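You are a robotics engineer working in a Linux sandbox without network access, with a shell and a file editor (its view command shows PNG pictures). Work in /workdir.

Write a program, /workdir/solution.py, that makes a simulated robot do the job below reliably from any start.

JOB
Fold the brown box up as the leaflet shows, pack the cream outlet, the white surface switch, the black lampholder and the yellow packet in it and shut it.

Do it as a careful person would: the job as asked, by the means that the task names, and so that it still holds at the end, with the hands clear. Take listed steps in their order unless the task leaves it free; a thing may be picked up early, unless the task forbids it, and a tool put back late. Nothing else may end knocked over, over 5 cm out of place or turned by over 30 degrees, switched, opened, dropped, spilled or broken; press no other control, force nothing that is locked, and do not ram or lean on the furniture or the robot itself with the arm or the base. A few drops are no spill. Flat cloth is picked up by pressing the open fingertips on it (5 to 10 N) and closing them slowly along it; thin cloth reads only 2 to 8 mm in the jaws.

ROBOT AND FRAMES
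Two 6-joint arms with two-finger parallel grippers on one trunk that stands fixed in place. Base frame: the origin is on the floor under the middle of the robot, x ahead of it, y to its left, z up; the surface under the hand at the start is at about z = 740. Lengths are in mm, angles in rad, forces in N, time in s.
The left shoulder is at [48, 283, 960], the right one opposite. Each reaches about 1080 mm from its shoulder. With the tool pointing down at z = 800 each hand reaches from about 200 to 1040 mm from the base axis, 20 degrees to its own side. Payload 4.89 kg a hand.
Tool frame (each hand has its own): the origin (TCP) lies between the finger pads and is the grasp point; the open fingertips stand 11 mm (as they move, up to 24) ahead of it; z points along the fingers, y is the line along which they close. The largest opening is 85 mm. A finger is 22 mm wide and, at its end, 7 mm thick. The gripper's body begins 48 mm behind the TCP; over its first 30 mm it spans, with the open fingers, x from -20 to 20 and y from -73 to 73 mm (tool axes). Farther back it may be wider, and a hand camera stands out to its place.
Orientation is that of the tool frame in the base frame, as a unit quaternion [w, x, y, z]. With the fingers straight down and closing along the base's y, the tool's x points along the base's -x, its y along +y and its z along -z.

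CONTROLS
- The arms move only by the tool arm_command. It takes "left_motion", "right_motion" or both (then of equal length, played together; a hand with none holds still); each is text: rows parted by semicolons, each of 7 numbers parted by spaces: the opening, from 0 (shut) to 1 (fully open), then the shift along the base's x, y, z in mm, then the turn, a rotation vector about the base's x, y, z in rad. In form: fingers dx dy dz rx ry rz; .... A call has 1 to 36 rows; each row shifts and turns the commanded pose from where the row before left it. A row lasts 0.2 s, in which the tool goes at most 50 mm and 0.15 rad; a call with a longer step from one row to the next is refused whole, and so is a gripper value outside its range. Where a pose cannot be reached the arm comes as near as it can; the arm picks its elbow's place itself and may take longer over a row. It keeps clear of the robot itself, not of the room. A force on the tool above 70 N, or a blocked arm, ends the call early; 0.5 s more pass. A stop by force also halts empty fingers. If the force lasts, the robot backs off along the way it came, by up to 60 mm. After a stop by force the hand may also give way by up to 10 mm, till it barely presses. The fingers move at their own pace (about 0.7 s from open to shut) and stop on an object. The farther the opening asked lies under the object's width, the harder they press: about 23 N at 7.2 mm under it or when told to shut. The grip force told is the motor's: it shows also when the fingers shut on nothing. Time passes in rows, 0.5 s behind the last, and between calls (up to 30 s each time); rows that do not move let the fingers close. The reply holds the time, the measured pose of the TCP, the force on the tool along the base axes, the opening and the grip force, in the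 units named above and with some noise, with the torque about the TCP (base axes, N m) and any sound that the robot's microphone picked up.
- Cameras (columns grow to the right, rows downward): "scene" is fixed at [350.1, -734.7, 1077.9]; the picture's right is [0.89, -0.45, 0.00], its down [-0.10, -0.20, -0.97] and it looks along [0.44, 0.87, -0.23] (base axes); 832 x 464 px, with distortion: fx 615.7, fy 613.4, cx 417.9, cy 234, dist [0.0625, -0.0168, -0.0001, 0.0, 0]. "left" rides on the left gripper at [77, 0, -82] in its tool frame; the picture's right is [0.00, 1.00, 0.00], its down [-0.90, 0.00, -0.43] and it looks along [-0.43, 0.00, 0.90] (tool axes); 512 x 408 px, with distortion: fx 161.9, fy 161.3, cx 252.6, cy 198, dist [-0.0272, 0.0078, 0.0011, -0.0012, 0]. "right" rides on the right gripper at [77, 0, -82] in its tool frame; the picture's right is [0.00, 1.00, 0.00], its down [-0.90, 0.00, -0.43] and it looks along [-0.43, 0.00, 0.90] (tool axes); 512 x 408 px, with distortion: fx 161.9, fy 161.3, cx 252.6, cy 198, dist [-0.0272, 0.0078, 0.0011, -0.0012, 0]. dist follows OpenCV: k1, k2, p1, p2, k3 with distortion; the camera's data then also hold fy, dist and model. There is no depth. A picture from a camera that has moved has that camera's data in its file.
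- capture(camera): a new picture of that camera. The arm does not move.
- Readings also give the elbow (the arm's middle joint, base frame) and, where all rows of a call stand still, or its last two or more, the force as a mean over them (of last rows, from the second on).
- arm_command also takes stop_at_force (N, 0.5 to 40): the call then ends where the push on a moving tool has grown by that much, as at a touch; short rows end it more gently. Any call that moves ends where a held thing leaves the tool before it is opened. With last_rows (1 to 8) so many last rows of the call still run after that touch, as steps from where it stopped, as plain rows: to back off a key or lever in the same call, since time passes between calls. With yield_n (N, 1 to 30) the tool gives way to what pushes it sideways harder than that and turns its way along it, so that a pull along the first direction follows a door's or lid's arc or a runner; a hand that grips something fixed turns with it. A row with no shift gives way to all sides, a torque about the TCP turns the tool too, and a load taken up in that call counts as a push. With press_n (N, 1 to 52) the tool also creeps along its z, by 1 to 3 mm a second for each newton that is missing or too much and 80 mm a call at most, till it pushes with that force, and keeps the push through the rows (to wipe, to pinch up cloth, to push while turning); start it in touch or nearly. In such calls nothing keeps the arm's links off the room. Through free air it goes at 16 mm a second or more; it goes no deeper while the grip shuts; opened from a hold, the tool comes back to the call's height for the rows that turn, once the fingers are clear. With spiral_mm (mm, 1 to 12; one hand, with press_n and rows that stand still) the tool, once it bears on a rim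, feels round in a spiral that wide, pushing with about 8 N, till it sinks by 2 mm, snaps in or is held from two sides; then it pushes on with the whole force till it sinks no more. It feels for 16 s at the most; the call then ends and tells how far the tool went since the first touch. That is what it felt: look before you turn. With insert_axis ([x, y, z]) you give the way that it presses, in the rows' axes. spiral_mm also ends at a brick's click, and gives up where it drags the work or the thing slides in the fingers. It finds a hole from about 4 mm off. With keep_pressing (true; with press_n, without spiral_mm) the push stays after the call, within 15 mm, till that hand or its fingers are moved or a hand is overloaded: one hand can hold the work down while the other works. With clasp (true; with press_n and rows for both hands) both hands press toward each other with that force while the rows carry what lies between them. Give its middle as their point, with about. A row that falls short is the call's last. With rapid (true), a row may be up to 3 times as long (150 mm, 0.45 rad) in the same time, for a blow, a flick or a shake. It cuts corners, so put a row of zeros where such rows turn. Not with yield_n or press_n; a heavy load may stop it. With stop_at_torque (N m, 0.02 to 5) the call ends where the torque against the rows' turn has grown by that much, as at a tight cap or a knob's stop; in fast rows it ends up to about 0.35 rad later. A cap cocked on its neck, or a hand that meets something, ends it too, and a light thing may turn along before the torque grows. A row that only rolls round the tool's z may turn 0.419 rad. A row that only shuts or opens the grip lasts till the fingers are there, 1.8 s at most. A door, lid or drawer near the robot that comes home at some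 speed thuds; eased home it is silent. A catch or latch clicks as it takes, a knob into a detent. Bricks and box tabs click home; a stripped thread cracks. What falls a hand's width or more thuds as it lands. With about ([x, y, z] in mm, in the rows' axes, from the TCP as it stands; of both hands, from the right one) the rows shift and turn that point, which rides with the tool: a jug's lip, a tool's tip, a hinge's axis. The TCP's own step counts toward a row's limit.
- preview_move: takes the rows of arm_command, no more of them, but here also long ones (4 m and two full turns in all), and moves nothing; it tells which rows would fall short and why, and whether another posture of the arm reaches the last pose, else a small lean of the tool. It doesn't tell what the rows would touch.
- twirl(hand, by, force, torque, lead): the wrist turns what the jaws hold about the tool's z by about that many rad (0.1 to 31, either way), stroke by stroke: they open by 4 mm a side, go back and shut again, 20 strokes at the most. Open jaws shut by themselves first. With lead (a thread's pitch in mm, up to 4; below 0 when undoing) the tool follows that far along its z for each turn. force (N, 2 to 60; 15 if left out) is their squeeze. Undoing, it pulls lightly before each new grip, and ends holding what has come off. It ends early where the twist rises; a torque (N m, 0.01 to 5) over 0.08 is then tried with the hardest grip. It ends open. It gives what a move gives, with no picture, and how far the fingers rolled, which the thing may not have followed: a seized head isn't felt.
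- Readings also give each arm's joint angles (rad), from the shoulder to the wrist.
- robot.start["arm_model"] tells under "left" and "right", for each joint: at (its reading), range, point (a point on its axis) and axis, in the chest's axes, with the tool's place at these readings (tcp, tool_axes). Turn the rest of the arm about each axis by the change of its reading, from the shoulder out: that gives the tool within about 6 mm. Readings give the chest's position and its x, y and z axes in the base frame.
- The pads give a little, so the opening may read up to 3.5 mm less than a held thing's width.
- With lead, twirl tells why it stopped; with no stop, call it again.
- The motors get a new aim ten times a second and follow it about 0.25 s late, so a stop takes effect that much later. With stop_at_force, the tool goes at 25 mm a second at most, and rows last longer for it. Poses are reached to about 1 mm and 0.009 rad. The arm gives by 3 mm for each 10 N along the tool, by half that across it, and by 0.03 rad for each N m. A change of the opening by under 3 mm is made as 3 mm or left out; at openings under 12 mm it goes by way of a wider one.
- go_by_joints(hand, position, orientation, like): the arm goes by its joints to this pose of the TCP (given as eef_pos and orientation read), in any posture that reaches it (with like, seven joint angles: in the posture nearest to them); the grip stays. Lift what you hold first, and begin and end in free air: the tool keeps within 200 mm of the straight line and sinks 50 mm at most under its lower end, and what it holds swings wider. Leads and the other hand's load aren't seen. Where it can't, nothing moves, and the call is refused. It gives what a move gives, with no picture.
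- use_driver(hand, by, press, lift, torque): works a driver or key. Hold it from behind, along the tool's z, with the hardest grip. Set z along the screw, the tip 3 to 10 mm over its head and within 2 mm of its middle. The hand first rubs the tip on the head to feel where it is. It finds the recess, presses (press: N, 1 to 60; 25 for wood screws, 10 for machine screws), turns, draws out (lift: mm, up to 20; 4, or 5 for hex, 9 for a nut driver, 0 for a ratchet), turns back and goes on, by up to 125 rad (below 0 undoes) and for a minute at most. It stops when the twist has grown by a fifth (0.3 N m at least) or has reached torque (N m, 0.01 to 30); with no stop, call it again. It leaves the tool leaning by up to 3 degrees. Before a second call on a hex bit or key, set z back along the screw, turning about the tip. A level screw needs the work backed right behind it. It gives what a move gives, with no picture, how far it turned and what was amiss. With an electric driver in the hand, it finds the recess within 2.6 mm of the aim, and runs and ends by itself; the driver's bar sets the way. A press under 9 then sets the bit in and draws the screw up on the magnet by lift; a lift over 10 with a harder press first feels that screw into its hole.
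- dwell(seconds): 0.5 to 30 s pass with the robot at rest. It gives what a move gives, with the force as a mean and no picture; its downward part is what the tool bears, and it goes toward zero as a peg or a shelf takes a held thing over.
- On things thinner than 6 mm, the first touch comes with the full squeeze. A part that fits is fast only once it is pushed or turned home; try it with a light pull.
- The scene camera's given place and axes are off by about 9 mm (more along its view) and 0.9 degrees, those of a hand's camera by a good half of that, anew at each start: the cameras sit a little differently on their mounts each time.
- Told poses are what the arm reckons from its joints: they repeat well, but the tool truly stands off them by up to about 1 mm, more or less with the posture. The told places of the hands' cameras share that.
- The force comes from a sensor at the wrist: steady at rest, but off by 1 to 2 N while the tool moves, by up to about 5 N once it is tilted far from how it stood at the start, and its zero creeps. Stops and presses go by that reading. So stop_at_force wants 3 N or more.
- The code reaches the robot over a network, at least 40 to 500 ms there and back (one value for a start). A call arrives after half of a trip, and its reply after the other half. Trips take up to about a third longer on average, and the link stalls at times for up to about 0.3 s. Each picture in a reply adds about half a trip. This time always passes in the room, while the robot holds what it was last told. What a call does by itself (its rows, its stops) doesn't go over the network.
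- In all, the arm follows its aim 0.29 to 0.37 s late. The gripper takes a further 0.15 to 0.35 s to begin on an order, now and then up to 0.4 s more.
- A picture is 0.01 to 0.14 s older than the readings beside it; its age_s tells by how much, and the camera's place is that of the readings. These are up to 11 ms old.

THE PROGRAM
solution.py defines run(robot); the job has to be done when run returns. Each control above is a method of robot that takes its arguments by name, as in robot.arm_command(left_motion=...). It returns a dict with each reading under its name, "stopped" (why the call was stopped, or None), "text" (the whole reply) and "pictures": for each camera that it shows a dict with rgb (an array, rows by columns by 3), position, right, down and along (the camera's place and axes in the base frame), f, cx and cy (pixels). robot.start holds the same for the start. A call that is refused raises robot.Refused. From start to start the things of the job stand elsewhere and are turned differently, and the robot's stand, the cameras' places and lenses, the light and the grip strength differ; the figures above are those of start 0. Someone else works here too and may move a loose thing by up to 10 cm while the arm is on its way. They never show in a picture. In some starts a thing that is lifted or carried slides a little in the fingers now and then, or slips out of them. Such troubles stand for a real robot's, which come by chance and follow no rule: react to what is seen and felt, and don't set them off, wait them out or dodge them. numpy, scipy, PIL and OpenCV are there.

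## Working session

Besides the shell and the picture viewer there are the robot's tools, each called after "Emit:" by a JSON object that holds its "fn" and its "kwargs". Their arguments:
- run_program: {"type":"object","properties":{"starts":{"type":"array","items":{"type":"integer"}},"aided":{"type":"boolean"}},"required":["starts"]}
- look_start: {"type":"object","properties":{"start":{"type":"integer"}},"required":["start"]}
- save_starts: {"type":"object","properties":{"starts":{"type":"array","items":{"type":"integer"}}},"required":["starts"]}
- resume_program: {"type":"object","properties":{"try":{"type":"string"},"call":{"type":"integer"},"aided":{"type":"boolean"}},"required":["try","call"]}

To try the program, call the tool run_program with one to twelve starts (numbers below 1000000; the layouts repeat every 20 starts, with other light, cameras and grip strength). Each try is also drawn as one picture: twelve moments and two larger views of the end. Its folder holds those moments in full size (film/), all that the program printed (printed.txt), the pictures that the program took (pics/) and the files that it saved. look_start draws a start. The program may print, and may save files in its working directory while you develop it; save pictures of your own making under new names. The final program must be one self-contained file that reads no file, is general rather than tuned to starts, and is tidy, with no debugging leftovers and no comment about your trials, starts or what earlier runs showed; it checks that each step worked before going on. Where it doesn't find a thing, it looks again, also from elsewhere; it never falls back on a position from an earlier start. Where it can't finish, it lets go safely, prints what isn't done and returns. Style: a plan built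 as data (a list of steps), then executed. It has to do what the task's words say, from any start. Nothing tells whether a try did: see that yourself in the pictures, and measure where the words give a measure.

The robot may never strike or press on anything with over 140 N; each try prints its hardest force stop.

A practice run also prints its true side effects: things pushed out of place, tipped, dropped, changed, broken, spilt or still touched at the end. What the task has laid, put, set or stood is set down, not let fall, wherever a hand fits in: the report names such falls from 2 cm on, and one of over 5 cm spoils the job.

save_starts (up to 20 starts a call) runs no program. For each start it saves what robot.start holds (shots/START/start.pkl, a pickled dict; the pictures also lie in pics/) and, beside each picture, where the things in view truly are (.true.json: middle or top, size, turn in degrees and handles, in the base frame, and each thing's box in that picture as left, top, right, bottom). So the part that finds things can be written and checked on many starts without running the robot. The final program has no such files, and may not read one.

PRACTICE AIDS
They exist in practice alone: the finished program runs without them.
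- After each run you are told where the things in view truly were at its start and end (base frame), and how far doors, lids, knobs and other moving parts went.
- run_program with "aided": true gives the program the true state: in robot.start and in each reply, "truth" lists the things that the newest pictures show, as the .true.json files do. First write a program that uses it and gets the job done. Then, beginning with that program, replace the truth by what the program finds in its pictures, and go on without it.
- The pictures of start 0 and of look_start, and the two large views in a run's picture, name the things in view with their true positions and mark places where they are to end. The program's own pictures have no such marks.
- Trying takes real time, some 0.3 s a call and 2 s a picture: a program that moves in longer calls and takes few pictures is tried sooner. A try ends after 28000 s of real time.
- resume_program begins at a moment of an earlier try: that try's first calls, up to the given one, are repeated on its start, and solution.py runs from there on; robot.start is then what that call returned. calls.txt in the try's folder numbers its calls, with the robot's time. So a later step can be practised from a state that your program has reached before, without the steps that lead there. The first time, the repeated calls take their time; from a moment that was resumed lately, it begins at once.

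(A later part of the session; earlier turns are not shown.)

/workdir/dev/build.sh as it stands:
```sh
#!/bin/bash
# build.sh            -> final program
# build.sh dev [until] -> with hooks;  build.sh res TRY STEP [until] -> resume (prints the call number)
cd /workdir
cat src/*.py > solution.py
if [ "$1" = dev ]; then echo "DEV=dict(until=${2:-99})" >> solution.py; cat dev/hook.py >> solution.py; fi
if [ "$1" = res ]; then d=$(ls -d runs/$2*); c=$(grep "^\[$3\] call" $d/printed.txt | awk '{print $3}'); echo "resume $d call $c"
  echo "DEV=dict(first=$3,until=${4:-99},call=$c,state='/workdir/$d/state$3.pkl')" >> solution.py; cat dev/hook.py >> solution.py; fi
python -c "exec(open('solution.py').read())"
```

```bash
cd /workdir && cat src/c_items.py src/e_room.py
```

```text
# ------------------------------------------------------------------------------ the things to pack

# rings: half length, half width, height and roundness of the foot and the top of what the masks show.
# width: what the jaws read on it. squeeze: what they are told. grasp: the fingertips' height above
# its foot. slot: its place in the box. period: the turn after which it looks the same.
Item = namedtuple("Item", "name masks rings width squeeze grasp slot period", defaults=(180,))


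def pale(view):
    tint = (view.red > 0.06) & (view.blue > -0.25)
    return [tint & (view.light - 4 * np.maximum(view.red - 0.19, 0) > level) for level in (-0.15, 0.05, 0.2)]


def yellow(view):
    hue = (view.blue + view.red < -0.1) & (view.light > -0.7)
    glare = (cv2.dilate(np.uint8(hue), np.ones((15, 15))) > 0) & (view.light > 0.3) & ~view.card
    return [hue, hue | glare]


def brass(view):
    """The black lampholder hardly shows on the dark board, but the contact in its middle does."""
    warm = (view.red - view.blue > 0.45) & (view.light > -0.9)
    patches = label(warm | ~view.dark)[0]
    return [warm & (np.bincount(patches.ravel())[patches] < 250)]


ITEMS = [
    Item("cream outlet", pale, [(38, 28, 0, 0.4), (37, 27, 27, 0.4)], 56, 48, 14, (-24, 32)),
    Item("white surface switch", pale, [(31, 21, 0, 0.4), (30, 20, 23, 0.4)], 42, 34, 12, (-28, -40)),
    Item("black lampholder", brass, [(4, 4, 14, 1), (4, 4, 15, 1)], 35, 27, 14, (46, 30), 1),
    Item("yellow packet", yellow, [(28, 20, 0, 0.05), (28, 20, 22, 0.05)], 40, 37, 9, (40, -38)),
]
ROUND = np.column_stack([cos(np.arange(7.5, 360, 15)), sin(np.arange(7.5, 360, 15))])


def fit_item(view, item, outline, floor):
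    """Lays the thing's shape into an outline in the picture, from which its shaded sides may be
    missing. Returns the misfit in mm and the place."""
    shape = np.array([at_height(np.sign(ROUND) * abs(ROUND) ** roundness * (a, b), TABLE + floor + z)
                      for a, b, z, roundness in item.rings])
    extent = (outline @ ROUND.T).max(0) + 0.3
    middle = view.back_project(outline.mean(0), shape[-1, 0, 2])[0]
    scale = np.linalg.norm(view.eye - (*middle, shape[-1, 0, 2])) / view.picture["f"]

    def misfit(x):
        foot, top = (view.project(at_height(lay(shape[..., :2], x), shape[..., 2])) @ ROUND.T).max(1)
        return (np.clip(extent, top, np.maximum(foot, top)) - extent) * scale

    best = min((least_squares(misfit, [*middle, heading], max_nfev=12) for heading in range(5, item.period + 5, 60)),
               key=lambda result: result.cost)
    return np.sqrt(np.mean(best.fun ** 2)), best.x


def spot_item(view, item, near, within):
    """The pose, in the base frame, to grasp the thing in, or None if the view does not show it."""
    best, grasp = 2.2, None
    for mask in item.masks(view):
        mask = cv2.morphologyEx(np.uint8(mask), cv2.MORPH_OPEN, np.ones((3, 3)))
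        for contour in cv2.findContours(mask, cv2.RETR_EXTERNAL, cv2.CHAIN_APPROX_NONE)[0]:
            outline = cv2.convexHull(contour)
            flat = view.back_project(outline, TABLE + 30)
            size = cv2.contourArea(np.float32(flat)) / (4 * np.prod(item.rings[1][:2]))
            if not 0.2 < size < 2.2 or np.linalg.norm(flat.mean(0) - near) > within + 30:
                continue
            around = view.project(at_height(flat.mean(0) + ROUND * (item.width / 2 + 24), TABLE + BOARD_TOP))
            floor = BOARD_TOP if view.read(view.dark, around).mean() > 0.35 else 0
            misfit, (x, y, heading) = fit_item(view, item, outline[:, 0].astype(float), floor)
            if misfit < best and np.hypot(x - near[0], y - near[1]) < within:
                best, grasp = misfit, Pose(x, y, floor + item.grasp, wrap(heading, item.period), width=item.width + 16)
    return grasp


# ------------------------------------------------------------------------------------ making room

class Room:
    """What stands round the box. All that the views do not show as bare table counts as tall, and
    so does all behind it; only the board with its things is low."""

    CELL, CORNER, SHAPE = 4, np.array([100, -500]), (280, 350)

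    def __init__(self, views, box, board):
        cells = grid(*map(np.arange, self.SHAPE)) * self.CELL + self.CORNER
        free = np.zeros(len(cells), bool)
        for view in views:
            blank = cv2.dilate(view.silhouette(box), np.ones((5, 5), np.uint8))
            bare = cv2.blur(np.float32(view.table | (blank > 0)), (3, 3))
            free |= view.read(bare, view.project(at_height(cells, TABLE))) > 0.6
        free = cv2.morphologyEx(np.uint8(free).reshape(self.SHAPE), cv2.MORPH_CLOSE, np.ones((3, 3))) > 0
        middle = int((box["y"] - self.CORNER[1]) / self.CELL)
        first = np.argmax(free[:, middle - 50:middle + 50].mean(1) > 0.7)
        self.edge = self.CORNER[0] + first * self.CELL - 25
        free[:first + 3] = True
        beyond = np.max(abs(lay(cells - board[:2], (0, 0, -board[2]))) - BOARD, 1).reshape(self.SHAPE)
        tall = np.maximum.accumulate(~free & (beyond > 14), 0)
        self.gaps = {name: (distance_transform_edt(~taken) - distance_transform_edt(taken)) * self.CELL
                     for name, taken in (("tall", tall), ("any", tall | (beyond < 0)))}

    def gap(self, kind, points, places):
        cells = (lay(points, places) - self.CORNER) / self.CELL
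        return map_coordinates(self.gaps[kind], cells.reshape(-1, 2).T, order=1, mode="nearest").reshape(cells.shape[:-1])

    def card_margin(self, box, places):
        """By how much the box, at each of the places, is clear of things and of the table's edge."""
        rim, places = rim_points(box), places[..., None, :]
        clear = self.gap("any", rim[:, :2], places) - np.where(rim[:, 2] > TABLE + 65, 45, 6)
        corners = lay(PANELS["bottom"].outline, places)[..., 0]
        return np.minimum(clear.min(-1), corners.min(-1) - self.edge - 6)

    def hand_margin(self, hand, pose, places):
        """By how much the hand, at a pose in the box frame, is clear of things and within its reach."""
        def point(*offset):
            return pose[:3] + tool_axes(pose) @ offset

        margins = [self.gap("tall", point(77, 0, -106)[:2], places) - 35]
        for s in (1, -1):
            finger = point(0, s * (pose.width / 2 + 3), 0)
            margins.append(self.gap("tall", point(0, s * 30, -90)[:2], places) - 42)
            margins.append(self.gap("any" if finger[2] < 50 else "tall", finger[:2], places) - 17)
        if pose.z <= 0:
            margins.append(abs(lay(pose[:2], places)[..., 0] - self.edge) - 22)
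        wrist = point(0, 0, -WRIST)
        xy = lay(wrist[:2], places)
        away = {name: np.linalg.norm(xy - base, axis=-1) for name, base in ARM_BASE.items()}
        spare = wrist_reach(wrist[2]) + (35 if pose.z < TRAVEL else 90) - away[hand]
        return np.min([*margins, away["left"] - 290, away["right"] - 290, xy[..., 0] - 210, spare], 0)

    def step_margin(self, step, box, places):
        hands = [self.hand_margin(hand, pose, places)
                 for hand, poses in ((step.hand, step.work), (OTHER[step.hand], step.hold))
                 for pose in [*poses, *lookouts(hand, step.look)]]
        return np.min([*hands, self.card_margin(box, places), 3 * (32 - abs(places[..., 2]))], 0)

    def station(self, steps, box):
        """Where to lay the box so that as many of the next steps as can be have room.
        Returns that place and the steps that it serves."""
        places = grid(self.edge + np.arange(90, 340, 8), box["y"] + np.arange(-160, 161, 8),
                      np.arange(-25, 26, 5))
        margins = np.minimum.accumulate([self.step_margin(step, shape, places)
                                         for step, shape in zip(steps, shapes_before(steps, box))], 0)
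        served = np.maximum(np.sum(margins > 8, 0), 1)
        spare = np.minimum(margins[served - 1, np.arange(len(places))], 25)
        best = np.argmax(15 * served + np.where(spare > 8, 2, 20) * (spare - 8) - effort(place_of(box), places) / 12)
        return places[best], steps[:served[best]]

    def next_place(self, box, goal):
        """Where to slide the box next, on a short way to the goal along which it meets nothing."""
        start = place_of(box)
        vias = start + grid(np.arange(-120, 121, 30), np.arange(-180, 181, 30),
                            np.linspace(0, goal[2] - start[2], 5))
        vias = np.vstack([goal, vias[effort(start, vias) > 25]])
        share = np.linspace(0, 1, 9)[:, None, None]
        margins = self.card_margin(box, np.vstack([start + share * (vias - start), vias + share * (goal - vias)]))
        clear = np.minimum(margins.min(0), min(margins[0, 0] - 2, margins[-1, 0] - 2, 15))
        via = vias[np.argmax(20 * clear - effort(start, vias) - effort(vias, goal))]
        return start + (via - start) * min(1, 170 / max(effort(start, via), 1))


def effort(start, goal):
    return np.linalg.norm((goal - start)[..., :2], axis=-1) + 3 * abs(goal - start)[..., 2]


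def lookouts(hand, x):
    """Where a hand waits and looks from, above its own side of the box, and where it takes a second look."""
    return Pose(x, 120 * SIDE[hand], TRAVEL), Pose(x - 65, 80 * SIDE[hand], TRAVEL)


def folded(box, step):
    return box | {name: fold.angle for name, fold in step.folds.items()} | step.sets


def shapes_before(steps, box):
    for step in steps:
        yield box
        box = folded(box, step)
```

```bash
cd /workdir && nproc && free -g | head -2 && ls -la --time-style=full-iso runs/045_start2*/ runs/045_start3*/ | grep -E "items.pkl|calls.txt|printed|:$" ; ls -la --time-style=full-iso runs/057_start16 | head -30; cat runs/057_start16/calls.txt | tail -3 | cut -c1-200
```

```text
2
               total        used        free      shared  buff/cache   available
Mem:               3           0           3           0           0           3
runs/045_start23/:
-rw-r--r--  1 agent agent     269 1970-01-01 00:00:00.000000000 +0000 calls.txt
-rw-r--r--  1 agent agent 3139440 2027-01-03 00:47:40.294645649 +0000 items.pkl
-rw-r--r--  1 agent agent       0 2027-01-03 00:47:12.356662040 +0000 printed.txt
runs/045_start24/:
-rw-r--r--  1 agent agent     269 1970-01-01 00:00:00.000000000 +0000 calls.txt
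-rw-r--r--  1 agent agent 3140061 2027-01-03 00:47:28.338645145 +0000 items.pkl
-rw-r--r--  1 agent agent       0 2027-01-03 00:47:03.480995981 +0000 printed.txt
runs/045_start26/:
-rw-r--r--  1 agent agent     269 1970-01-01 00:00:00.000000000 +0000 calls.txt
-rw-r--r--  1 agent agent 3139462 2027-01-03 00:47:38.481190665 +0000 items.pkl
-rw-r--r--  1 agent agent       0 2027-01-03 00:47:11.531632710 +0000 printed.txt
runs/045_start28/:
-rw-r--r--  1 agent agent     269 1970-01-01 00:00:00.000000000 +0000 calls.txt
-rw-r--r--  1 agent agent 3139315 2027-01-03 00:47:52.409787018 +0000 items.pkl
-rw-r--r--  1 agent agent       0 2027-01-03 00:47:28.243776563 +0000 printed.txt
runs/045_start33/:
-rw-r--r--  1 agent agent     267 1970-01-01 00:00:00.000000000 +0000 calls.txt
-rw-r--r--  1 agent agent 3139308 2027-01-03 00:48:04.852000397 +0000 items.pkl
-rw-r--r--  1 agent agent       0 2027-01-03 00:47:45.528428246 +0000 printed.txt
runs/045_start37/:
-rw-r--r--  1 agent agent     269 1970-01-01 00:00:00.000000000 +0000 calls.txt
-rw-r--r--  1 agent agent 3140597 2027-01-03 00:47:37.975918904 +0000 items.pkl
-rw-r--r--  1 agent agent       0 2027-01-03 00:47:12.770004645 +0000 printed.txt
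total 37396
drwxr-xr-x  2 agent agent    4096 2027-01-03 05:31:55.747055964 +0000 .
drwxr-xr-x 74 agent agent    4096 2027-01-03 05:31:55.563055973 +0000 ..
-rw-r--r--  1 agent agent   11485 1970-01-01 00:00:00.000000000 +0000 calls.txt
-rw-r--r--  1 agent agent 1405270 1970-01-01 00:00:00.000000000 +0000 film.png
-rw-r--r--  1 agent agent  628114 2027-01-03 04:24:20.563193979 +0000 look0270.pkl
-rw-r--r--  1 agent agent  628114 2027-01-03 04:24:40.571980164 +0000 look0279.pkl
-rw-r--r--  1 agent agent 1255344 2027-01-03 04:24:57.042649115 +0000 look0287.pkl
-rw-r--r--  1 agent agent 2509868 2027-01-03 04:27:09.307201096 +0000 look0318.pkl
-rw-r--r--  1 agent agent 1255398 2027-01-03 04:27:29.326234116 +0000 look0327.pkl
-rw-r--r--  1 agent agent 2509854 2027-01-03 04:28:29.367877691 +0000 look0342.pkl
-rw-r--r--  1 agent agent 1255382 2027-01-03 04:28:52.203446385 +0000 look0351.pkl
-rw-r--r--  1 agent agent 2509877 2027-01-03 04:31:22.962349516 +0000 look0383.pkl
-rw-r--r--  1 agent agent 1255381 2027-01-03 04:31:44.159554477 +0000 look0392.pkl
-rw-r--r--  1 agent agent 2509908 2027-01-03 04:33:25.628481393 +0000 look0416.pkl
-rw-r--r--  1 agent agent 1255412 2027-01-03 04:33:44.523818408 +0000 look0425.pkl
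-rw-r--r--  1 agent agent 2509940 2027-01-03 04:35:26.517754520 +0000 look0449.pkl
-rw-r--r--  1 agent agent  628229 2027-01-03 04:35:57.585919342 +0000 look0459.pkl
-rw-r--r--  1 agent agent  628228 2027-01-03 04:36:16.880880832 +0000 look0468.pkl
-rw-r--r--  1 agent agent  628228 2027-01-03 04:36:34.334714566 +0000 look0477.pkl
-rw-r--r--  1 agent agent 1255502 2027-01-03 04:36:49.090066810 +0000 look0485.pkl
-rw-r--r--  1 agent agent 2509957 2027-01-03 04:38:12.180847971 +0000 look0503.pkl
-rw-r--r--  1 agent agent    1374 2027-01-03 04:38:16.786602336 +0000 printed.txt
-rw-r--r--  1 agent agent   68161 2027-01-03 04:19:03.058628736 +0000 solution.py
-rw-r--r--  1 agent agent 1569333 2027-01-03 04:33:28.358204166 +0000 state10.pkl
-rw-r--r--  1 agent agent 1569365 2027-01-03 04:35:29.663222200 +0000 state11.pkl
-rw-r--r--  1 agent agent 1569365 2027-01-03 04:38:16.786602336 +0000 state12.pkl
-rw-r--r--  1 agent agent 1569220 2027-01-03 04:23:51.710334975 +0000 state6.pkl
-rw-r--r--  1 agent agent 1569276 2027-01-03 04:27:14.378042224 +0000 state7.pkl
-rw-r--r--  1 agent agent 1569276 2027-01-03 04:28:34.441250080 +0000 state8.pkl
504 1046.1 s dwell
505 1047.5 s arm_command
506 1049.0 s arm_command
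```

View /workdir/runs/057_start16/film.png

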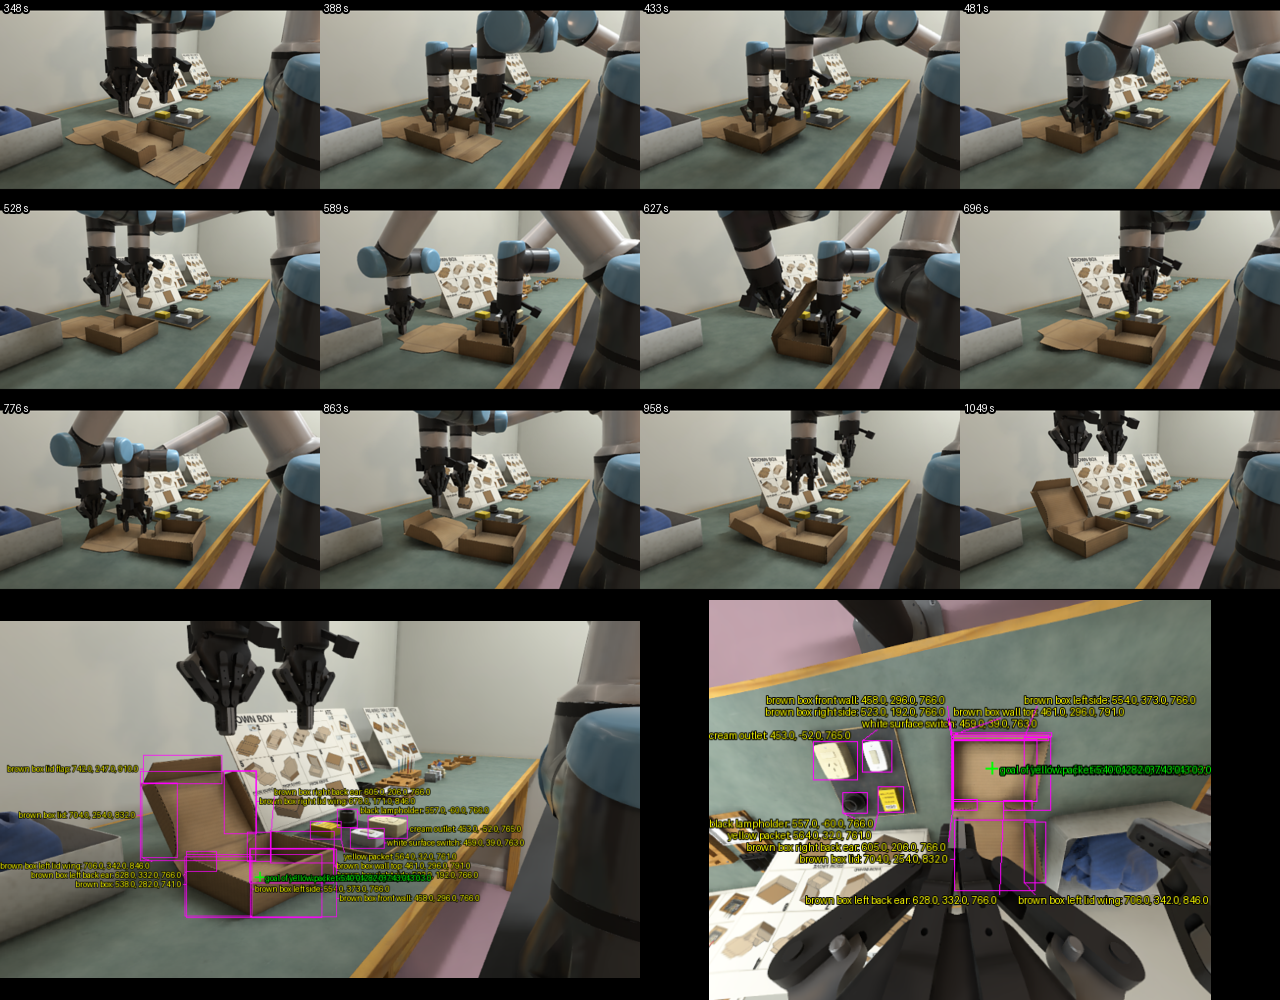

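```bash
cd /workdir && dev/build.sh res 057 12
```

```text
resume runs/057_start16 call 504
```

Emit:
{"fn": "resume_program", "kwargs": {"try": "057_start16", "call": 504, "aided": true}}

```text
start 16: the program ran to its end; ended at 1255 s after 150 calls; force stops 0; side effects: none; picture: runs/058_start16/film.png
truly, at the start (base frame, mm): brown box middle [526.0, 266.0, 741.0], turned -98.0 degrees; cream outlet middle [453.0, -52.0, 765.0], turned 86.0 degrees; brown box inside top [528.0, 266.0, 743.0], turned -98.0 degrees; white surface switch middle [459.0, 39.0, 763.0], turned 86.0 degrees; black lampholder middle [557.0, -60.0, 766.0], turned 86.0 degrees; yellow packet middle [564.0, 32.0, 761.0], turned 86.0 degrees; card box leaflet middle [753.0, -126.0, 873.0], turned -96.0 degrees; brown box left side middle [543.0, 381.0, 741.0], turned to 0.0 degrees (shut 90.0, open 0.0); small black board middle [506.0, -11.0, 745.0], turned 86.0 degrees; brown box left back ear middle [647.0, 365.0, 741.0], turned to 0.0 degrees (shut 90.0, open 0.0); brown box left front ear middle [436.0, 396.0, 741.0], turned to -0.0 degrees (shut 90.0, open 0.0); brown box back wall middle [631.0, 251.0, 741.0], turned to -0.0 degrees (shut 90.0, open 0.0); brown box left lid wing middle [749.0, 340.0, 741.0], turned to 0.0 degrees (shut 90.0, open 0.0); white face plate middle [590.0, -445.0, 757.0], turned -90.0 degrees; brown box front wall middle [421.0, 281.0, 741.0], turned to -0.0 degrees (shut 90.0, open 0.0); blue work t-shirt middle [823.0, 574.0, 790.0], its own corners (two of the hem, then the upper outer ends) [[922.0, 531.0, 746.0], [890.0, 549.0, 745.0], [921.0, 614.0, 774.0], [920.0, 599.0, 748.0]], the middle of its top edge [765.0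, 596.0, 822.0], 12% lying open
truly, at the end (base frame, mm): brown box middle [538.0, 282.0, 741.0], turned -100.0 degrees; cream outlet middle [518.0, 321.0, 758.0], turned 80.0 degrees; brown box inside top [540.0, 282.0, 743.0], turned -100.0 degrees; white surface switch middle [500.0, 248.0, 756.0], turned 80.0 degrees; black lampholder middle [590.0, 304.0, 759.0], turned 78.0 degrees; yellow packet middle [569.0, 238.0, 754.0], turned 81.0 degrees; brown box left lid wing middle [706.0, 342.0, 846.0], turned to 90.0 degrees (shut 90.0, open 0.0); brown box right lid wing middle [676.0, 171.0, 846.0], turned to 93.6 degrees (shut 90.0, open 0.0); brown box wall top middle [461.0, 296.0, 791.0], turned to 89.4 degrees (shut 90.0, open 0.0); brown box left side middle [554.0, 373.0, 766.0], turned to 89.2 degrees (shut 90.0, open 0.0); brown box right side middle [523.0, 192.0, 766.0], turned to 89.2 degrees (shut 90.0, open 0.0); brown box lid flap middle [742.0, 247.0, 910.0], turned to 64.8 degrees (shut 90.0, open 0.0); brown box left back ear middle [628.0, 332.0, 766.0], turned to 87.1 degrees (shut 90.0, open 0.0); brown box right back ear middle [605.0, 206.0, 766.0], turned to 88.2 degrees (shut 90.0, open 0.0); brown box lid middle [704.0, 254.0, 832.0], turned to 13.2 degrees (shut 90.0, open 0.0); brown box inner wall middle [465.0, 295.0, 766.0], turned to 89.7 degrees (shut 90.0, open 0.0)
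truly, parts that move: brown box left side turns from 90 (shut) to 0 (open) degrees: 0 at the start, 0 to 135.1 on the way, 89.2 at the end; brown box left back ear turns from 90 (shut) to 0 (open) degrees: 0 at the start, -1.5 to 155 on the way, 87.1 at the end; brown box left front ear turns from 90 (shut) to 0 (open) degrees: -0 at the start, -1.5 to 156 on the way, 89.6 at the end; brown box back wall turns from 90 (shut) to 0 (open) degrees: -0 at the start, -0 to 81.3 on the way, 38.3 at the end; brown box left lid wing turns from 90 (shut) to 0 (open) degrees: 0 at the start, 0 to 157 on the way, 90 at the end; brown box front wall turns from 90 (shut) to 0 (open) degrees: -0 at the start, -0 to 90.8 on the way, 89.4 at the end; brown box wall top turns from 90 (shut) to 0 (open) degrees: -0 at the start, -0 to 98.5 on the way, 89.4 at the end; brown box lid turns from 90 (shut) to 0 (open) degrees: -0 at the start, -0 to 26.3 on the way, 13.2 at the end
 err [-0.6 -0.2  0.1] B36/38 lid16 c0.000 4s
  622> left hand out of reach, approached as far as the arm can: row 1 (row 1: the arm would meet the other arm; short by 43.0 mm and 0.0 rad)
  622> right hand out of reach, approached as far as the arm can: row 1 (row 1: the arm would meet the other arm; short by 25.0 mm and 0.0 rad)
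  623> left hand out of reach, approached as far as the arm can: row 1 (row 1: the arm would meet the other arm; short by 33.0 mm and 0.0 rad)
  623> right hand out of reach, approached as far as the arm can: row 1 (row 1: the arm would meet the other arm; short by 22.0 mm and 0.0 rad)
shut the lid: stopped in row 1 (left hand): the arm was blocked (arm near the other arm); the commanded pose is now the measured one
  630 at [537.9 282.3  -9.8] moved [0.  0.1 0. ] err [-0.5 -0.1  0.1] B36/38 lid17 c0.000 2s
  633> left hand out of reach, approached as far as the arm can: row 1 (row 1: the arm would meet the other arm; short by 32.0 mm and 0.0 rad)
  633> right hand out of reach, approached as far as the arm can: row 1 (row 1: the arm would meet the other arm; short by 28.0 mm and 0.0 rad)
  634> left hand out of reach, approached as far as the arm can: row 1 (row 1: the arm would meet the other arm; short by 26.0 mm and 0.0 rad)
  634> right hand out of reach, approached as far as the arm can: row 1 (row 1: the arm would meet the other arm; short by 23.0 mm and 0.0 rad)
shut the lid: stopped in row 1 (left hand): the arm was blocked (arm near the other arm); the commanded pose is now the measured one
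  641 at [537.9 282.5  -9.7] moved [-0.   0.2  0. ] err [-0.6  0.1  0.1] B37/38 lid16 c0.000 3s
  644> left hand out of reach, approached as far as the arm can: row 1 (row 1: the arm would meet the other arm; short by 29.0 mm and 0.0 rad)
  644> right hand out of reach, approached as far as the arm can: row 1 (row 1: the arm would meet the other arm; short by 28.0 mm and 0.0 rad)
  645> left hand out of reach, approached as far as the arm can: row 1 (row 1: the arm would meet the other arm; short by 25.0 mm and 0.0 rad)
  645> right hand out of reach, approached as far as the arm can: row 1 (row 1: the arm would meet the other arm; short by 23.0 mm and 0.0 rad)
shut the lid: stopped in row 1 (left hand): the arm was blocked (arm near the other arm); the commanded pose is now the measured one
  652 at [537.9 282.3  -9.8] moved [ 0.1 -0.1 -0. ] err [-0.5 -0.1  0.1] B37/38 lid17 c0.000 3s
stopped: it does not work
not done: shut the lid
```

```bash
cd /workdir; cat runs/058_start16/trace.txt | cut -c1-220 | head -150; cat dev/e5.py | sed -n 1,200p
```

```text
506 1047s seconds l(-25,79,130.1 r-0 l-0,0 w0) f[0,1,0] r(-25,-80,129.8 r0 l-0,-0 w0) f[0,0,0] F89 T89 I90 Ls89 Rs89 Lf90 Rf90 Lb87 Rb88 Rw94 
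[12] call 506 1047s margin 9
507 1049s  l(0,231,129.5 r0 l0,-0 w0) f[-1,0,0] B38 
508 1050s  r(-0,-190,130.5 r0 l0,0 w85) f[0,0,0] Lw90 
509 1052s  r(-1,-190,150.0 r0 l0,0 w85) f[0,0,0]  
510 1053s  r(50,-291,149.9 r10 l-0,-0 w85) f[0,1,1]  
  511 spot cream [452.2 -53.2  24.   -3.5] err [-0.8 -1.2  0.5]
512 1055s  r(-29,-345,150.0 r6 l0,0 w85) f[0,0,0]  
513 1056s  r(-28,-345,79.6 r6 l-0,0 w85) f[0,0,1]  
  514 spot cream [454.6 -52.8  24.   -3.9] err [ 1.6 -0.8  0.1]
515 1058s  r(-25,-345,79.4 r6 l-0,-0 w72) f[0,1,1]  
516 1061s stop_at_force r(-25,-345,24.8 r6 l-0,-0 w72) f[0,0,1]  
517 1063s  r(-25,-344,24.4 r6 l-0,-1 w54) f[0,0,0]  
518 1064s  r(-26,-343,83.8 r6 l-0,-1 w54) f[0,0,-1]  
519 1068s  r(-25,33,84.1 r-0 l0,0 w54) f[0,-1,0]  
  521 at [538.2 282.6  -9.9] moved [-0.3  0.4 -0. ] err [-0.3  0.2 -0. ]  c0.000 0s
522 1072s stop_at_force r(-25,34,25.4 r-0 l1,0 w54) f[0,0,0] lid13 
523 1074s stop_at_force r(-25,35,17.7 r-0 l0,0 w54) f[0,0,0]  STOP
524 1076s  r(-24,34,18.4 r-0 l0,0 w65) f[0,0,0]  
525 1077s  r(-24,34,79.1 r-0 l1,-0 w65) f[0,0,0]  
526 1078s  r(-24,32,80.0 r-0 l-0,0 w85) f[0,0,0]  
  528 at [538.4 282.5  -9.9] moved [-0.1  0.3 -0.1] err [-0.1  0.2 -0. ]  c0.000 0s
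  529 spot cream [521.4 319.3  14.  -10.1] err [ 3.4 -1.7 -0.1]
530 1080s seconds l(0,230,130.3 r-0 l0,-0 w0) f[0,0,1] r(-24,32,80.0 r-0 l-0,0 w85) f[0,0,0]  
[13] call 530 1080s margin 9
531 1082s  r(-0,-191,130.4 r-0 l0,-0 w85) f[0,0,0]  
532 1083s  r(-0,-190,149.9 r-0 l0,-0 w85) f[0,0,0]  
533 1084s  r(50,-291,149.7 r10 l-0,0 w85) f[0,0,0]  
  534 spot white [459.1  40.3  22.   -3.7] err [0.1 1.3 0.3]
535 1086s  r(-37,-251,150.1 r6 l-0,-0 w85) f[0,0,0]  
536 1087s  r(-37,-252,79.9 r6 l-0,-0 w85) f[0,0,1]  
  537 spot white [460.6  39.1  22.   -3.1] err [1.6 0.1 0.9]
538 1089s  r(-34,-253,79.7 r7 l0,0 w58) f[0,0,0]  
539 1092s stop_at_force r(-35,-253,22.6 r7 l0,0 w58) f[0,0,0]  
540 1095s  r(-35,-253,22.4 r7 l0,0 w41) f[0,0,0]  
541 1096s  r(-35,-254,81.5 r7 l0,0 w41) f[0,0,0]  
542 1099s  r(-28,-40,81.3 r0 l-0,-0 w41) f[0,0,0]  
  544 at [538.5 282.5 -10. ] moved [ 0.1  0.3 -0.2] err [ 0.1  0.1 -0.2]  c0.000 1s
545 1103s stop_at_force r(-29,-40,22.1 r0 l-0,-0 w41) f[0,0,0]  
546 1104s stop_at_force r(-30,-40,15.1 r0 l-0,-0 w41) f[0,0,1]  STOP
547 1107s  r(-29,-40,15.4 r0 l-0,-0 w50) f[0,0,1]  
548 1108s  r(-30,-40,79.9 r0 l-0,-0 w50) f[0,0,0]  
549 1109s  r(-28,-40,80.0 r0 l-0,-0 w85) f[0,0,1]  
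  551 at [538.7 282.5 -10. ] moved [ 0.2  0.3 -0.2] err [ 0.3  0.2 -0.1]  c0.000 0s
  552 spot white [504.5 247.3  12.  -10.8] err [ 4.5 -0.7 -0.8]
553 1111s seconds l(0,230,130.3 r0 l0,-0 w0) f[-1,1,0] r(-28,-40,80.1 r0 l-0,-0 w85) f[0,0,0]  
[14] call 553 1111s margin 9
554 1112s  r(0,-191,130.0 r0 l0,-0 w85) f[0,0,0]  
555 1114s  r(0,-191,150.4 r0 l0,-0 w85) f[0,0,0]  
556 1115s  r(50,-291,150.0 r9 l-0,-0 w85) f[0,0,0]  
  557 spot black [555.7 -58.9  24.    0.3] err [-1.3  1.1  0.3]
558 1116s  r(75,-333,150.0 r10 l0,0 w85) f[0,1,0]  
559 1118s  r(75,-333,79.6 r10 l0,0 w85) f[0,0,1]  
  560 spot black [556.3 -59.6  24.    0.1] err [-0.7  0.4  0.1]
561 1119s  r(76,-334,79.5 r10 l-0,-0 w51) f[0,0,0]  
562 1122s stop_at_force r(76,-334,24.9 r10 l-0,-0 w51) f[0,0,0]  
563 1124s  r(76,-334,24.7 r10 l-0,-0 w36) f[0,0,0]  
564 1126s  r(75,-334,84.0 r10 l-0,-0 w36) f[0,1,0]  
565 1130s  r(46,30,83.7 r0 l-3,-5 w36) f[0,0,-1]  
  567 at [539.4 282.5  -9.8] moved [1.  0.3 0. ] err [1.  0.1 0.1]  c0.000 0s
568 1133s stop_at_force r(46,30,25.3 r0 l-3,-5 w36) f[0,0,0]  
569 1135s stop_at_force r(46,30,19.2 r0 l-3,-5 w36) f[1,1,1]  STOP
570 1137s  r(46,30,18.9 r0 l-3,-5 w43) f[0,1,0]  
571 1138s  r(46,30,80.2 r0 l-3,-5 w43) f[0,0,0]  
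572 1140s  r(46,30,79.9 r0 l-3,-5 w85) f[0,1,0]  
  574 at [539.6 282.2  -9.8] moved [ 1.1 -0.   0. ] err [ 1.1 -0.2  0. ]  c0.000 0s
  575 spot black [591.2 303.9  14.   -0.2] err [ 1.2 -0.1 -0.2]
576 1142s seconds l(0,230,130.3 r0 l0,-0 w0) f[-1,1,0] r(46,30,79.9 r0 l-3,-5 w85) f[0,0,0]  
[15] call 576 1142s margin 9
577 1144s  r(0,-190,129.8 r-0 l0,0 w85) f[0,0,0]  
578 1145s  r(-0,-190,150.8 r-0 l0,0 w85) f[0,1,0]  
579 1146s  r(50,-291,149.4 r10 l0,0 w85) f[0,0,1]  
  580 spot yello [564.9  32.4  19.   -5.9] err [ 0.9  0.4 -1.9]
581 1148s  r(69,-242,149.9 r4 l-0,-0 w85) f[0,0,1]  
582 1149s  r(69,-242,79.8 r4 l-0,0 w85) f[0,0,1]  
  583 spot yello [563.9  32.2  19.   -4.2] err [-0.1  0.2 -0.2]
584 1150s  r(68,-242,79.8 r5 l-0,0 w56) f[0,0,0]  
585 1154s stop_at_force r(68,-242,18.5 r5 l-0,0 w56) f[0,0,0]  
586 1156s  r(68,-242,18.0 r5 l0,-0 w40) f[0,0,0]  
587 1157s  r(67,-242,79.1 r5 l0,-0 w40) f[0,0,0]  
588 1160s  r(39,-38,79.2 r1 l0,0 w40) f[0,0,0]  
  590 at [539.4 282.2  -9.8] moved [ 0.9 -0.  -0. ] err [ 0.9 -0.2  0. ]  c0.000 0s
591 1164s stop_at_force r(38,-38,20.9 r1 l0,0 w40) f[0,0,1]  
592 1166s stop_at_force r(38,-38,10.0 r1 l0,0 w40) f[0,0,1]  STOP
593 1168s  r(38,-38,10.5 r1 l0,0 w48) f[0,0,1]  
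594 1169s  r(38,-38,79.7 r1 l0,0 w48) f[0,0,0]  
595 1170s  r(40,-38,79.3 r0 l0,0 w85) f[0,0,1]  
  597 at [539.4 282.3  -9.8] moved [1. 0. 0.] err [ 1.  -0.1  0.1]  c0.000 1s
  598 spot yello [571.2 237.9   9.   -9. ] err [ 2.2 -0.1  0. ]
599 1172s seconds l(0,230,130.2 r-0 l0,-0 w0) f[-1,1,1] r(40,-38,79.4 r0 l0,0 w85) f[0,0,0]  
[16] call 599 1172s margin 9
600 1174s  l(0,230,279.7 r-0 l0,-0 w0) f[-1,1,0]  
601 1178s  l(286,120,279.6 r-90 l7,-1 w76) f[-1,1,0] r(-80,-120,131.0 r0 l-30,-0 w50) f[0,1,-1] fl65 
602 1178s  l(286,120,279.5 r-90 l7,-0 w76) f[-1,1,0] r(-80,-120,130.9 r0 l-30,-0 w50) f[-1,2,-1]  STOP
  602> left hand out of reach, approached as far as the arm can: row 1 (row 1: the arm would meet the other arm; short by 23.0 mm and 0.0 rad)
  602> right hand out of reach, approached as far as the arm can: row 1 (row 1: the arm would meet the other arm; short by 20.0 mm and 0.0 rad)
603 1182s  l(60,120,130.2 r0 l0,0 w0) f[0,0,0] r(60,-120,129.8 r-0 l-0,-0 w0) f[-1,0,0]  
606 1183s  l(-5,80,129.7 r0 l-0,-0 w0) f[0,1,0] r(-5,-80,129.8 r0 l-0,-0 w0) f[0,0,0]  
  608 at [537.9 282.4  -9.8] moved [-0.5  0.2  0. ] err [-0.5  0.   0.1] B36/38 lid17/13 c0.000 3s
609 1188s  l(-4,79,280.1 r-0 l0,-0 w0) f[-1,1,0]  
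610 1192s  l(285,121,279.7 r-90 l7,-0 w76) f[-1,1,1] r(-80,-120,130.8 r0 l-30,-0 w50) f[0,1,-1]  
611 1193s  l(285,121,279.8 r-90 l7,-0 w76) f[-1,1,0] r(-80,-108,130.3 r0 l-30,-0 w50) f[-1,1,-1]  
  611> left hand out of reach, approached as far as the arm can: row 1 (row 1: the arm would meet the other arm; short by 43.0 mm and 0.0 rad)
  611> right hand out of reach, approached as far as the arm can: row 1 (row 1: the arm would meet the other arm; short by 25.0 mm and 0.0 rad)
612 1194s  l(285,121,279.9 r-90 l7,-0 w76) f[-1,2,0] r(-80,-108,130.2 r0 l-30,-0 w50) f[-1,1,-1]  STOP
  612> left hand out of reach, approached as far as the arm can: row 1 (row 1: the arm would meet the other arm; short by 33.0 mm and 0.0 rad)
  612> right hand out of reach, approached as far as the arm can: row 1 (row 1: the arm would meet the other arm; short by 22.0 mm and 0.0 rad)
613 1195s  l(285,121,279.9 r-90 l6,-0 w76) f[-1,1,1] r(-81,-120,130.8 r0 l-30,-0 w50) f[-1,2,0]  
614 1198s  l(60,120,130.3 r-0 l0,-0 w0) f[-1,1,1] r(60,-120,129.7 r0 l0,0 w0) f[-1,0,0]  
617 1200s  l(-5,80,130.1 r-0 l-0,0 w0) f[-1,1,0] r(-4,-80,130.2 r0 l-0,0 w0) f[0,0,0]  
  619 at [537.9 282.2  -9.8] moved [-0.1 -0.2 -0. ] err [-0.6 -0.2  0.1] B36/38 lid16 c0.000 4s
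620 1206s  l(-5,80,280.1 r-0 l-0,0 w0) f[-1,1,1]  
621 1210s  l(286,120,279.8 r-90 l7,-0 w76) f[0,1,0] r(-80,-119,130.2 r-0 l-30,-0 w50) f[-1,2,-1]  
622 1210s  l(286,120,280.1 r-90 l7,-0 w76) f[0,1,0] r(-81,-107,129.7 r-0 l-30,-0 w50) f[-1,1,-1]  
  622> left hand out of reach, approached as far as the arm can: row 1 (row 1: the arm would meet the other arm; short by 43.0 mm and 0.0 rad)
  622> right hand out of reach, approached as far as the arm can: row 1 (row 1: the arm would meet the other arm; short by 25.0 mm and 0.0 rad)
623 1211s  l(286,120,280.1 r-90 l7,-0 w76) f[0,1,1] r(-80,-107,129.9 r-0 l-30,-0 w50) f[-1,1,-1]  STOP
  623> left hand out of reach, approached as far as the arm can: row 1 (row 1: the arm would meet the other arm; short by 33.0 mm and 0.0 rad)
  623> right hand out of reach, approached as far as the arm can: row 1 (row 1: the arm would meet the other arm; short by 22.0 mm and 0.0 rad)
624 1212s  l(286,120,280.1 r-90 l6,-0 w76) f[-1,1,0] r(-81,-120,129.9 r-0 l-30,-0 w50) f[-1,1,-1]  
625 1216s  l(60,119,130.1 r-0 l0,-0 w0) f[0,1,0] r(60,-120,129.9 r0 l-0,0 w0) f[-1,0,0]  
628 1217s  l(-5,80,130.0 r-0 l0,-0 w0) f[-1,1,0] r(-5,-80,129.9 r-0 l0,-0 w0) f[0,0,0]  
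  630 at [537.9 282.3  -9.8] moved [0.  0.1 0. ] err [-0.5 -0.1  0.1] B36/38 lid17 c0.000 2s
631 1222s  l(-5,80,280.2 r-0 l0,-0 w0) f[-1,1,1]  
632 1225s  l(284,120,279.8 r-90 l7,-1 w76) f[-1,1,0] r(-80,-120,130.9 r0 l-30,0 w50) f[0,1,-1]  
633 1226s  l(285,109,280.2 r-90 l7,-1 w76) f[-1,1,0] r(-80,-110,129.5 r0 l-30,0 w50) f[-1,1,-1]  
  633> left hand out of reach, approached as far as the arm can: row 1 (row 1: the arm would meet the other arm; short by 32.0 mm and 0.0 rad)
  633> right hand out of reach, approached as far as the arm can: row 1 (row 1: the arm would meet the other arm; short by 28.0 mm and 0.0 rad)
634 1227s  l(285,109,280.2 r-90 l7,-1 w76) f[-1,1,0] r(-80,-110,129.6 r0 l-30,0 w50) f[-1,1,-1]  STOP
  634> left hand out of reach, approached as far as the arm can: row 1 (row 1: the arm would meet the other arm; short by 26.0 mm and 0.0 rad)
  634> right hand out of reach, approached as far as the arm can: row 1 (row 1: the arm would meet the other arm; short by 23.0 mm and 0.0 rad)
635 1228s  l(284,120,280.5 r-90 l7,-1 w76) f[-1,1,1] r(-80,-120,129.7 r0 l-30,0 w50) f[-1,1,0]  
636 1231s  l(61,120,130.6 r0 l0,0 w0) f[0,0,0] r(60,-121,129.6 r0 l0,0 w0) f[-1,0,0]  
639 1233s  l(-5,80,129.2 r0 l0,-0 w0) f[0,1,0] r(-5,-80,130.3 r0 l-0,-0 w0) f[0,0,0]  
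  641 at [537.9 282.5  -9.7] moved [-0.   0.2  0. ] err [-0.6  0.1  0.1] B37/38 lid16 c0.000 3s
642 1238s  l(-5,80,280.4 r-0 l0,-0 w0) f[0,1,0]  
643 1241s  l(284,119,280.0 r-90 l8,-1 w76) f[-1,2,1] r(-80,-120,130.5 r0 l-30,0 w50) f[-1,1,-1]  
644 1242s  l(284,106,280.1 r-90 l8,-1 w76) f[-1,1,0] r(-80,-111,129.5 r0 l-30,0 w50) f[-1,1,-1]  
  644> left hand out of reach, approached as far as the arm can: row 1 (row 1: the arm would meet the other arm; short by 29.0 mm and 0.0 rad)
  644> right hand out of reach, approached as far as the arm can: row 1 (row 1: the arm would meet the other arm; short by 28.0 mm and 0.0 rad)
645 1243s  l(284,106,280.0 r-90 l7,-1 w76) f[-1,1,0] r(-80,-111,129.7 r0 l-30,0 w50) f[0,1,-1]  STOP
  645> left hand out of reach, approached as far as the arm can: row 1 (row 1: the arm would meet the other arm; short by 25.0 mm and 0.0 rad)
  645> right hand out of reach, approached as far as the arm can: row 1 (row 1: the arm would meet the other arm; short by 23.0 mm and 0.0 rad)
646 1244s  l(284,120,280.2 r-90 l7,-0 w76) f[-1,1,1] r(-80,-120,130.1 r0 l-30,0 w50) f[-1,2,-1]  
647 1248s  l(60,120,130.5 r-0 l0,-0 w0) f[-1,1,0] r(60,-120,129.4 r-0 l-0,-0 w0) f[0,0,0]  
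650 1249s  l(-5,79,129.6 r0 l0,0 w0) f[-1,1,0] r(-5,-80,129.8 r0 l0,0 w0) f[0,0,0]  
  652 at [537.9 282.3  -9.8] moved [ 0.1 -0.1 -0. ] err [-0.5 -0.1  0.1] B37/38 lid17 c0.000 3s
653 1254s  l(-5,80,250.4 r0 l0,0 w0) f[-1,1,0]  
654 1255s  r(-5,-80,250.4 r0 l0,0 w0) f[0,0,-1]  
def FT(b,x,z,t,w,y=35): return b.pose([x+w/2*cos(t),y,z+w/2*sin(t)],ry(-t)@OUT['left'],w)
def BT(b,a,w,s,t):
    if a<=90: x,z=81.5+202.2*cos(a)+1.35,1.35+202.2*sin(a)-s
    else: r=152.9-s; x,z=81.5+r*cos(a)+1.35*sin(a),50.65+r*sin(a)-1.35*cos(a)
    return FT(b,x-w*cos(t),z-w*sin(t),t,w)
def pack(b):
    h='right'
    b.go('left',b.pose([50,250,200],DOWN,85))
    for n,xy,zt in [('cream outlet',(-22,32),14),('white surface switch',(-28,-40),12),('black lampholder',(43,30),14),('yellow packet',(35,-38),9)]:
        t=b.T[n]; c=np.array(t['centre']); w=t['size'][0]; yaw=(t['yaw']+90+90)%180-90; R=rz(yaw)@DOWN
        P=lambda z,w:(np.array([c[0],c[1],750+z+tipz(w)]),R,w)
        b.go(h,[P(90,w+16),P(zt,w+16)]); b.dwell(); f0=b.f(h)
        b.go(h,P(zt,w-3),hold=5); b.go(h,P(70,w-3)); b.dwell(); print(n,'weight',b.f(h)-f0,b.last[h+'_grip_width'],b.last[h+'_grasp_force'])
        b.go(h,[b.pose([*xy,62+zt],DOWN,w-3),b.pose([*xy,10+zt],DOWN,w-3)],step=25)
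        b.go(h,b.pose([*xy,zt-2],DOWN,w-3),step=2,stop_at_force=3); b.say(h,'down')
        b.go(h,b.here(h,w=w+8),hold=4); up(b,h); b.cap(h); locate(b)
def shut(b):
    h='left'; HR=ry(-30)@DOWN
    b.go(h,BT(b,42,76,-80,-15))
    b.go('right',b.pose([-100,-45,110],HR,50)); b.go('right',b.pose([-80,-45,64],HR,50))
    b.go('right',b.pose([-80,-45,45],HR,50),step=2,stop_at_force=5)
    b.go('right',b.here('right'),hold=5,press_n=20,keep_pressing=True,insert_axis=[0,0,-1]); b.say('right','hold')
    b.go(h,[BT(b,33,76,-80,-15),BT(b,33,76,0,-15)],step=15); b.cap('scene'); b.say(h,'behind')
    b.go(h,[BT(b,a,76,12,-15) for a in range(40,91,5)],step=10); b.cap('scene'); b.say(h,'90')
    P=lambda a,w=76,t=-15:BT(b,a,w,min(35,12+(a-90)*.6),t)
    b.go(h,[P(a) for a in range(95,126,5)],step=10); b.cap('scene'); b.say(h,'125')
    b.go(h,[P(a) for a in (128,131,134,137)],step=3,stop_at_force=6); b.cap('scene'); b.say(h,'137')
    b.go(h,[P(137,w) for w in (68,60,53)],hold=2); b.cap('scene'); b.say(h,'trap')
    b.sync(['right']); b.go('right',b.here('right',[-15,0,15])); b.sync(['right']); SR=rx(25)@DOWN
    b.go('right',[b.pose([-110,-170,110],HR,40),b.pose([120,-170,110],SR,40),b.pose([120,-100,70],SR,40),b.pose([120,5,30],SR,40)])
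    b.go('right',b.pose([93.9,5,30],SR,40),step=5); b.cap('scene'); b.say('right','backstop')
    b.go(h,[P(a,w,g+a-180) for a,w,g in [(141,52,30),(145,49,33),(149,46,37),(153,43,41),(156,42,42)]],step=3,turn=0.05); b.cap('scene'); b.say(h,'squeezed')
    for k in [(-67,62,25,42),(-68,58,20,42),(-76,57,10,42),(-76,54,0,42),(-76,50,0,42)]:
        b.go(h,FT(b,*k),step=3,turn=0.05,stop_at_force=10); b.cap('scene'); b.say(h,str(k))
    b.dwell(10); b.sync()
    b.go('right',b.here('right',[15,0,0]),step=3); b.say('right','backstop off')
    for dz in (5,10,30):
        b.go(h,b.here(h,[0,0,dz]),step=2); b.dwell(1); b.cap('scene'); b.say(h)
    b.go('right',b.here('right',[0,0,100]))
    b.dwell(30); b.cap('scene'); b.say(h); b.dwell(30); b.cap('scene'); b.say(h)
def run(robot):
    b=Bot(robot); b.show=['B','lid','Lw','Rw','flap']; b.cap('scene'); b.cap('right'); locate(b,True)
    pack(b); shut(b)
```

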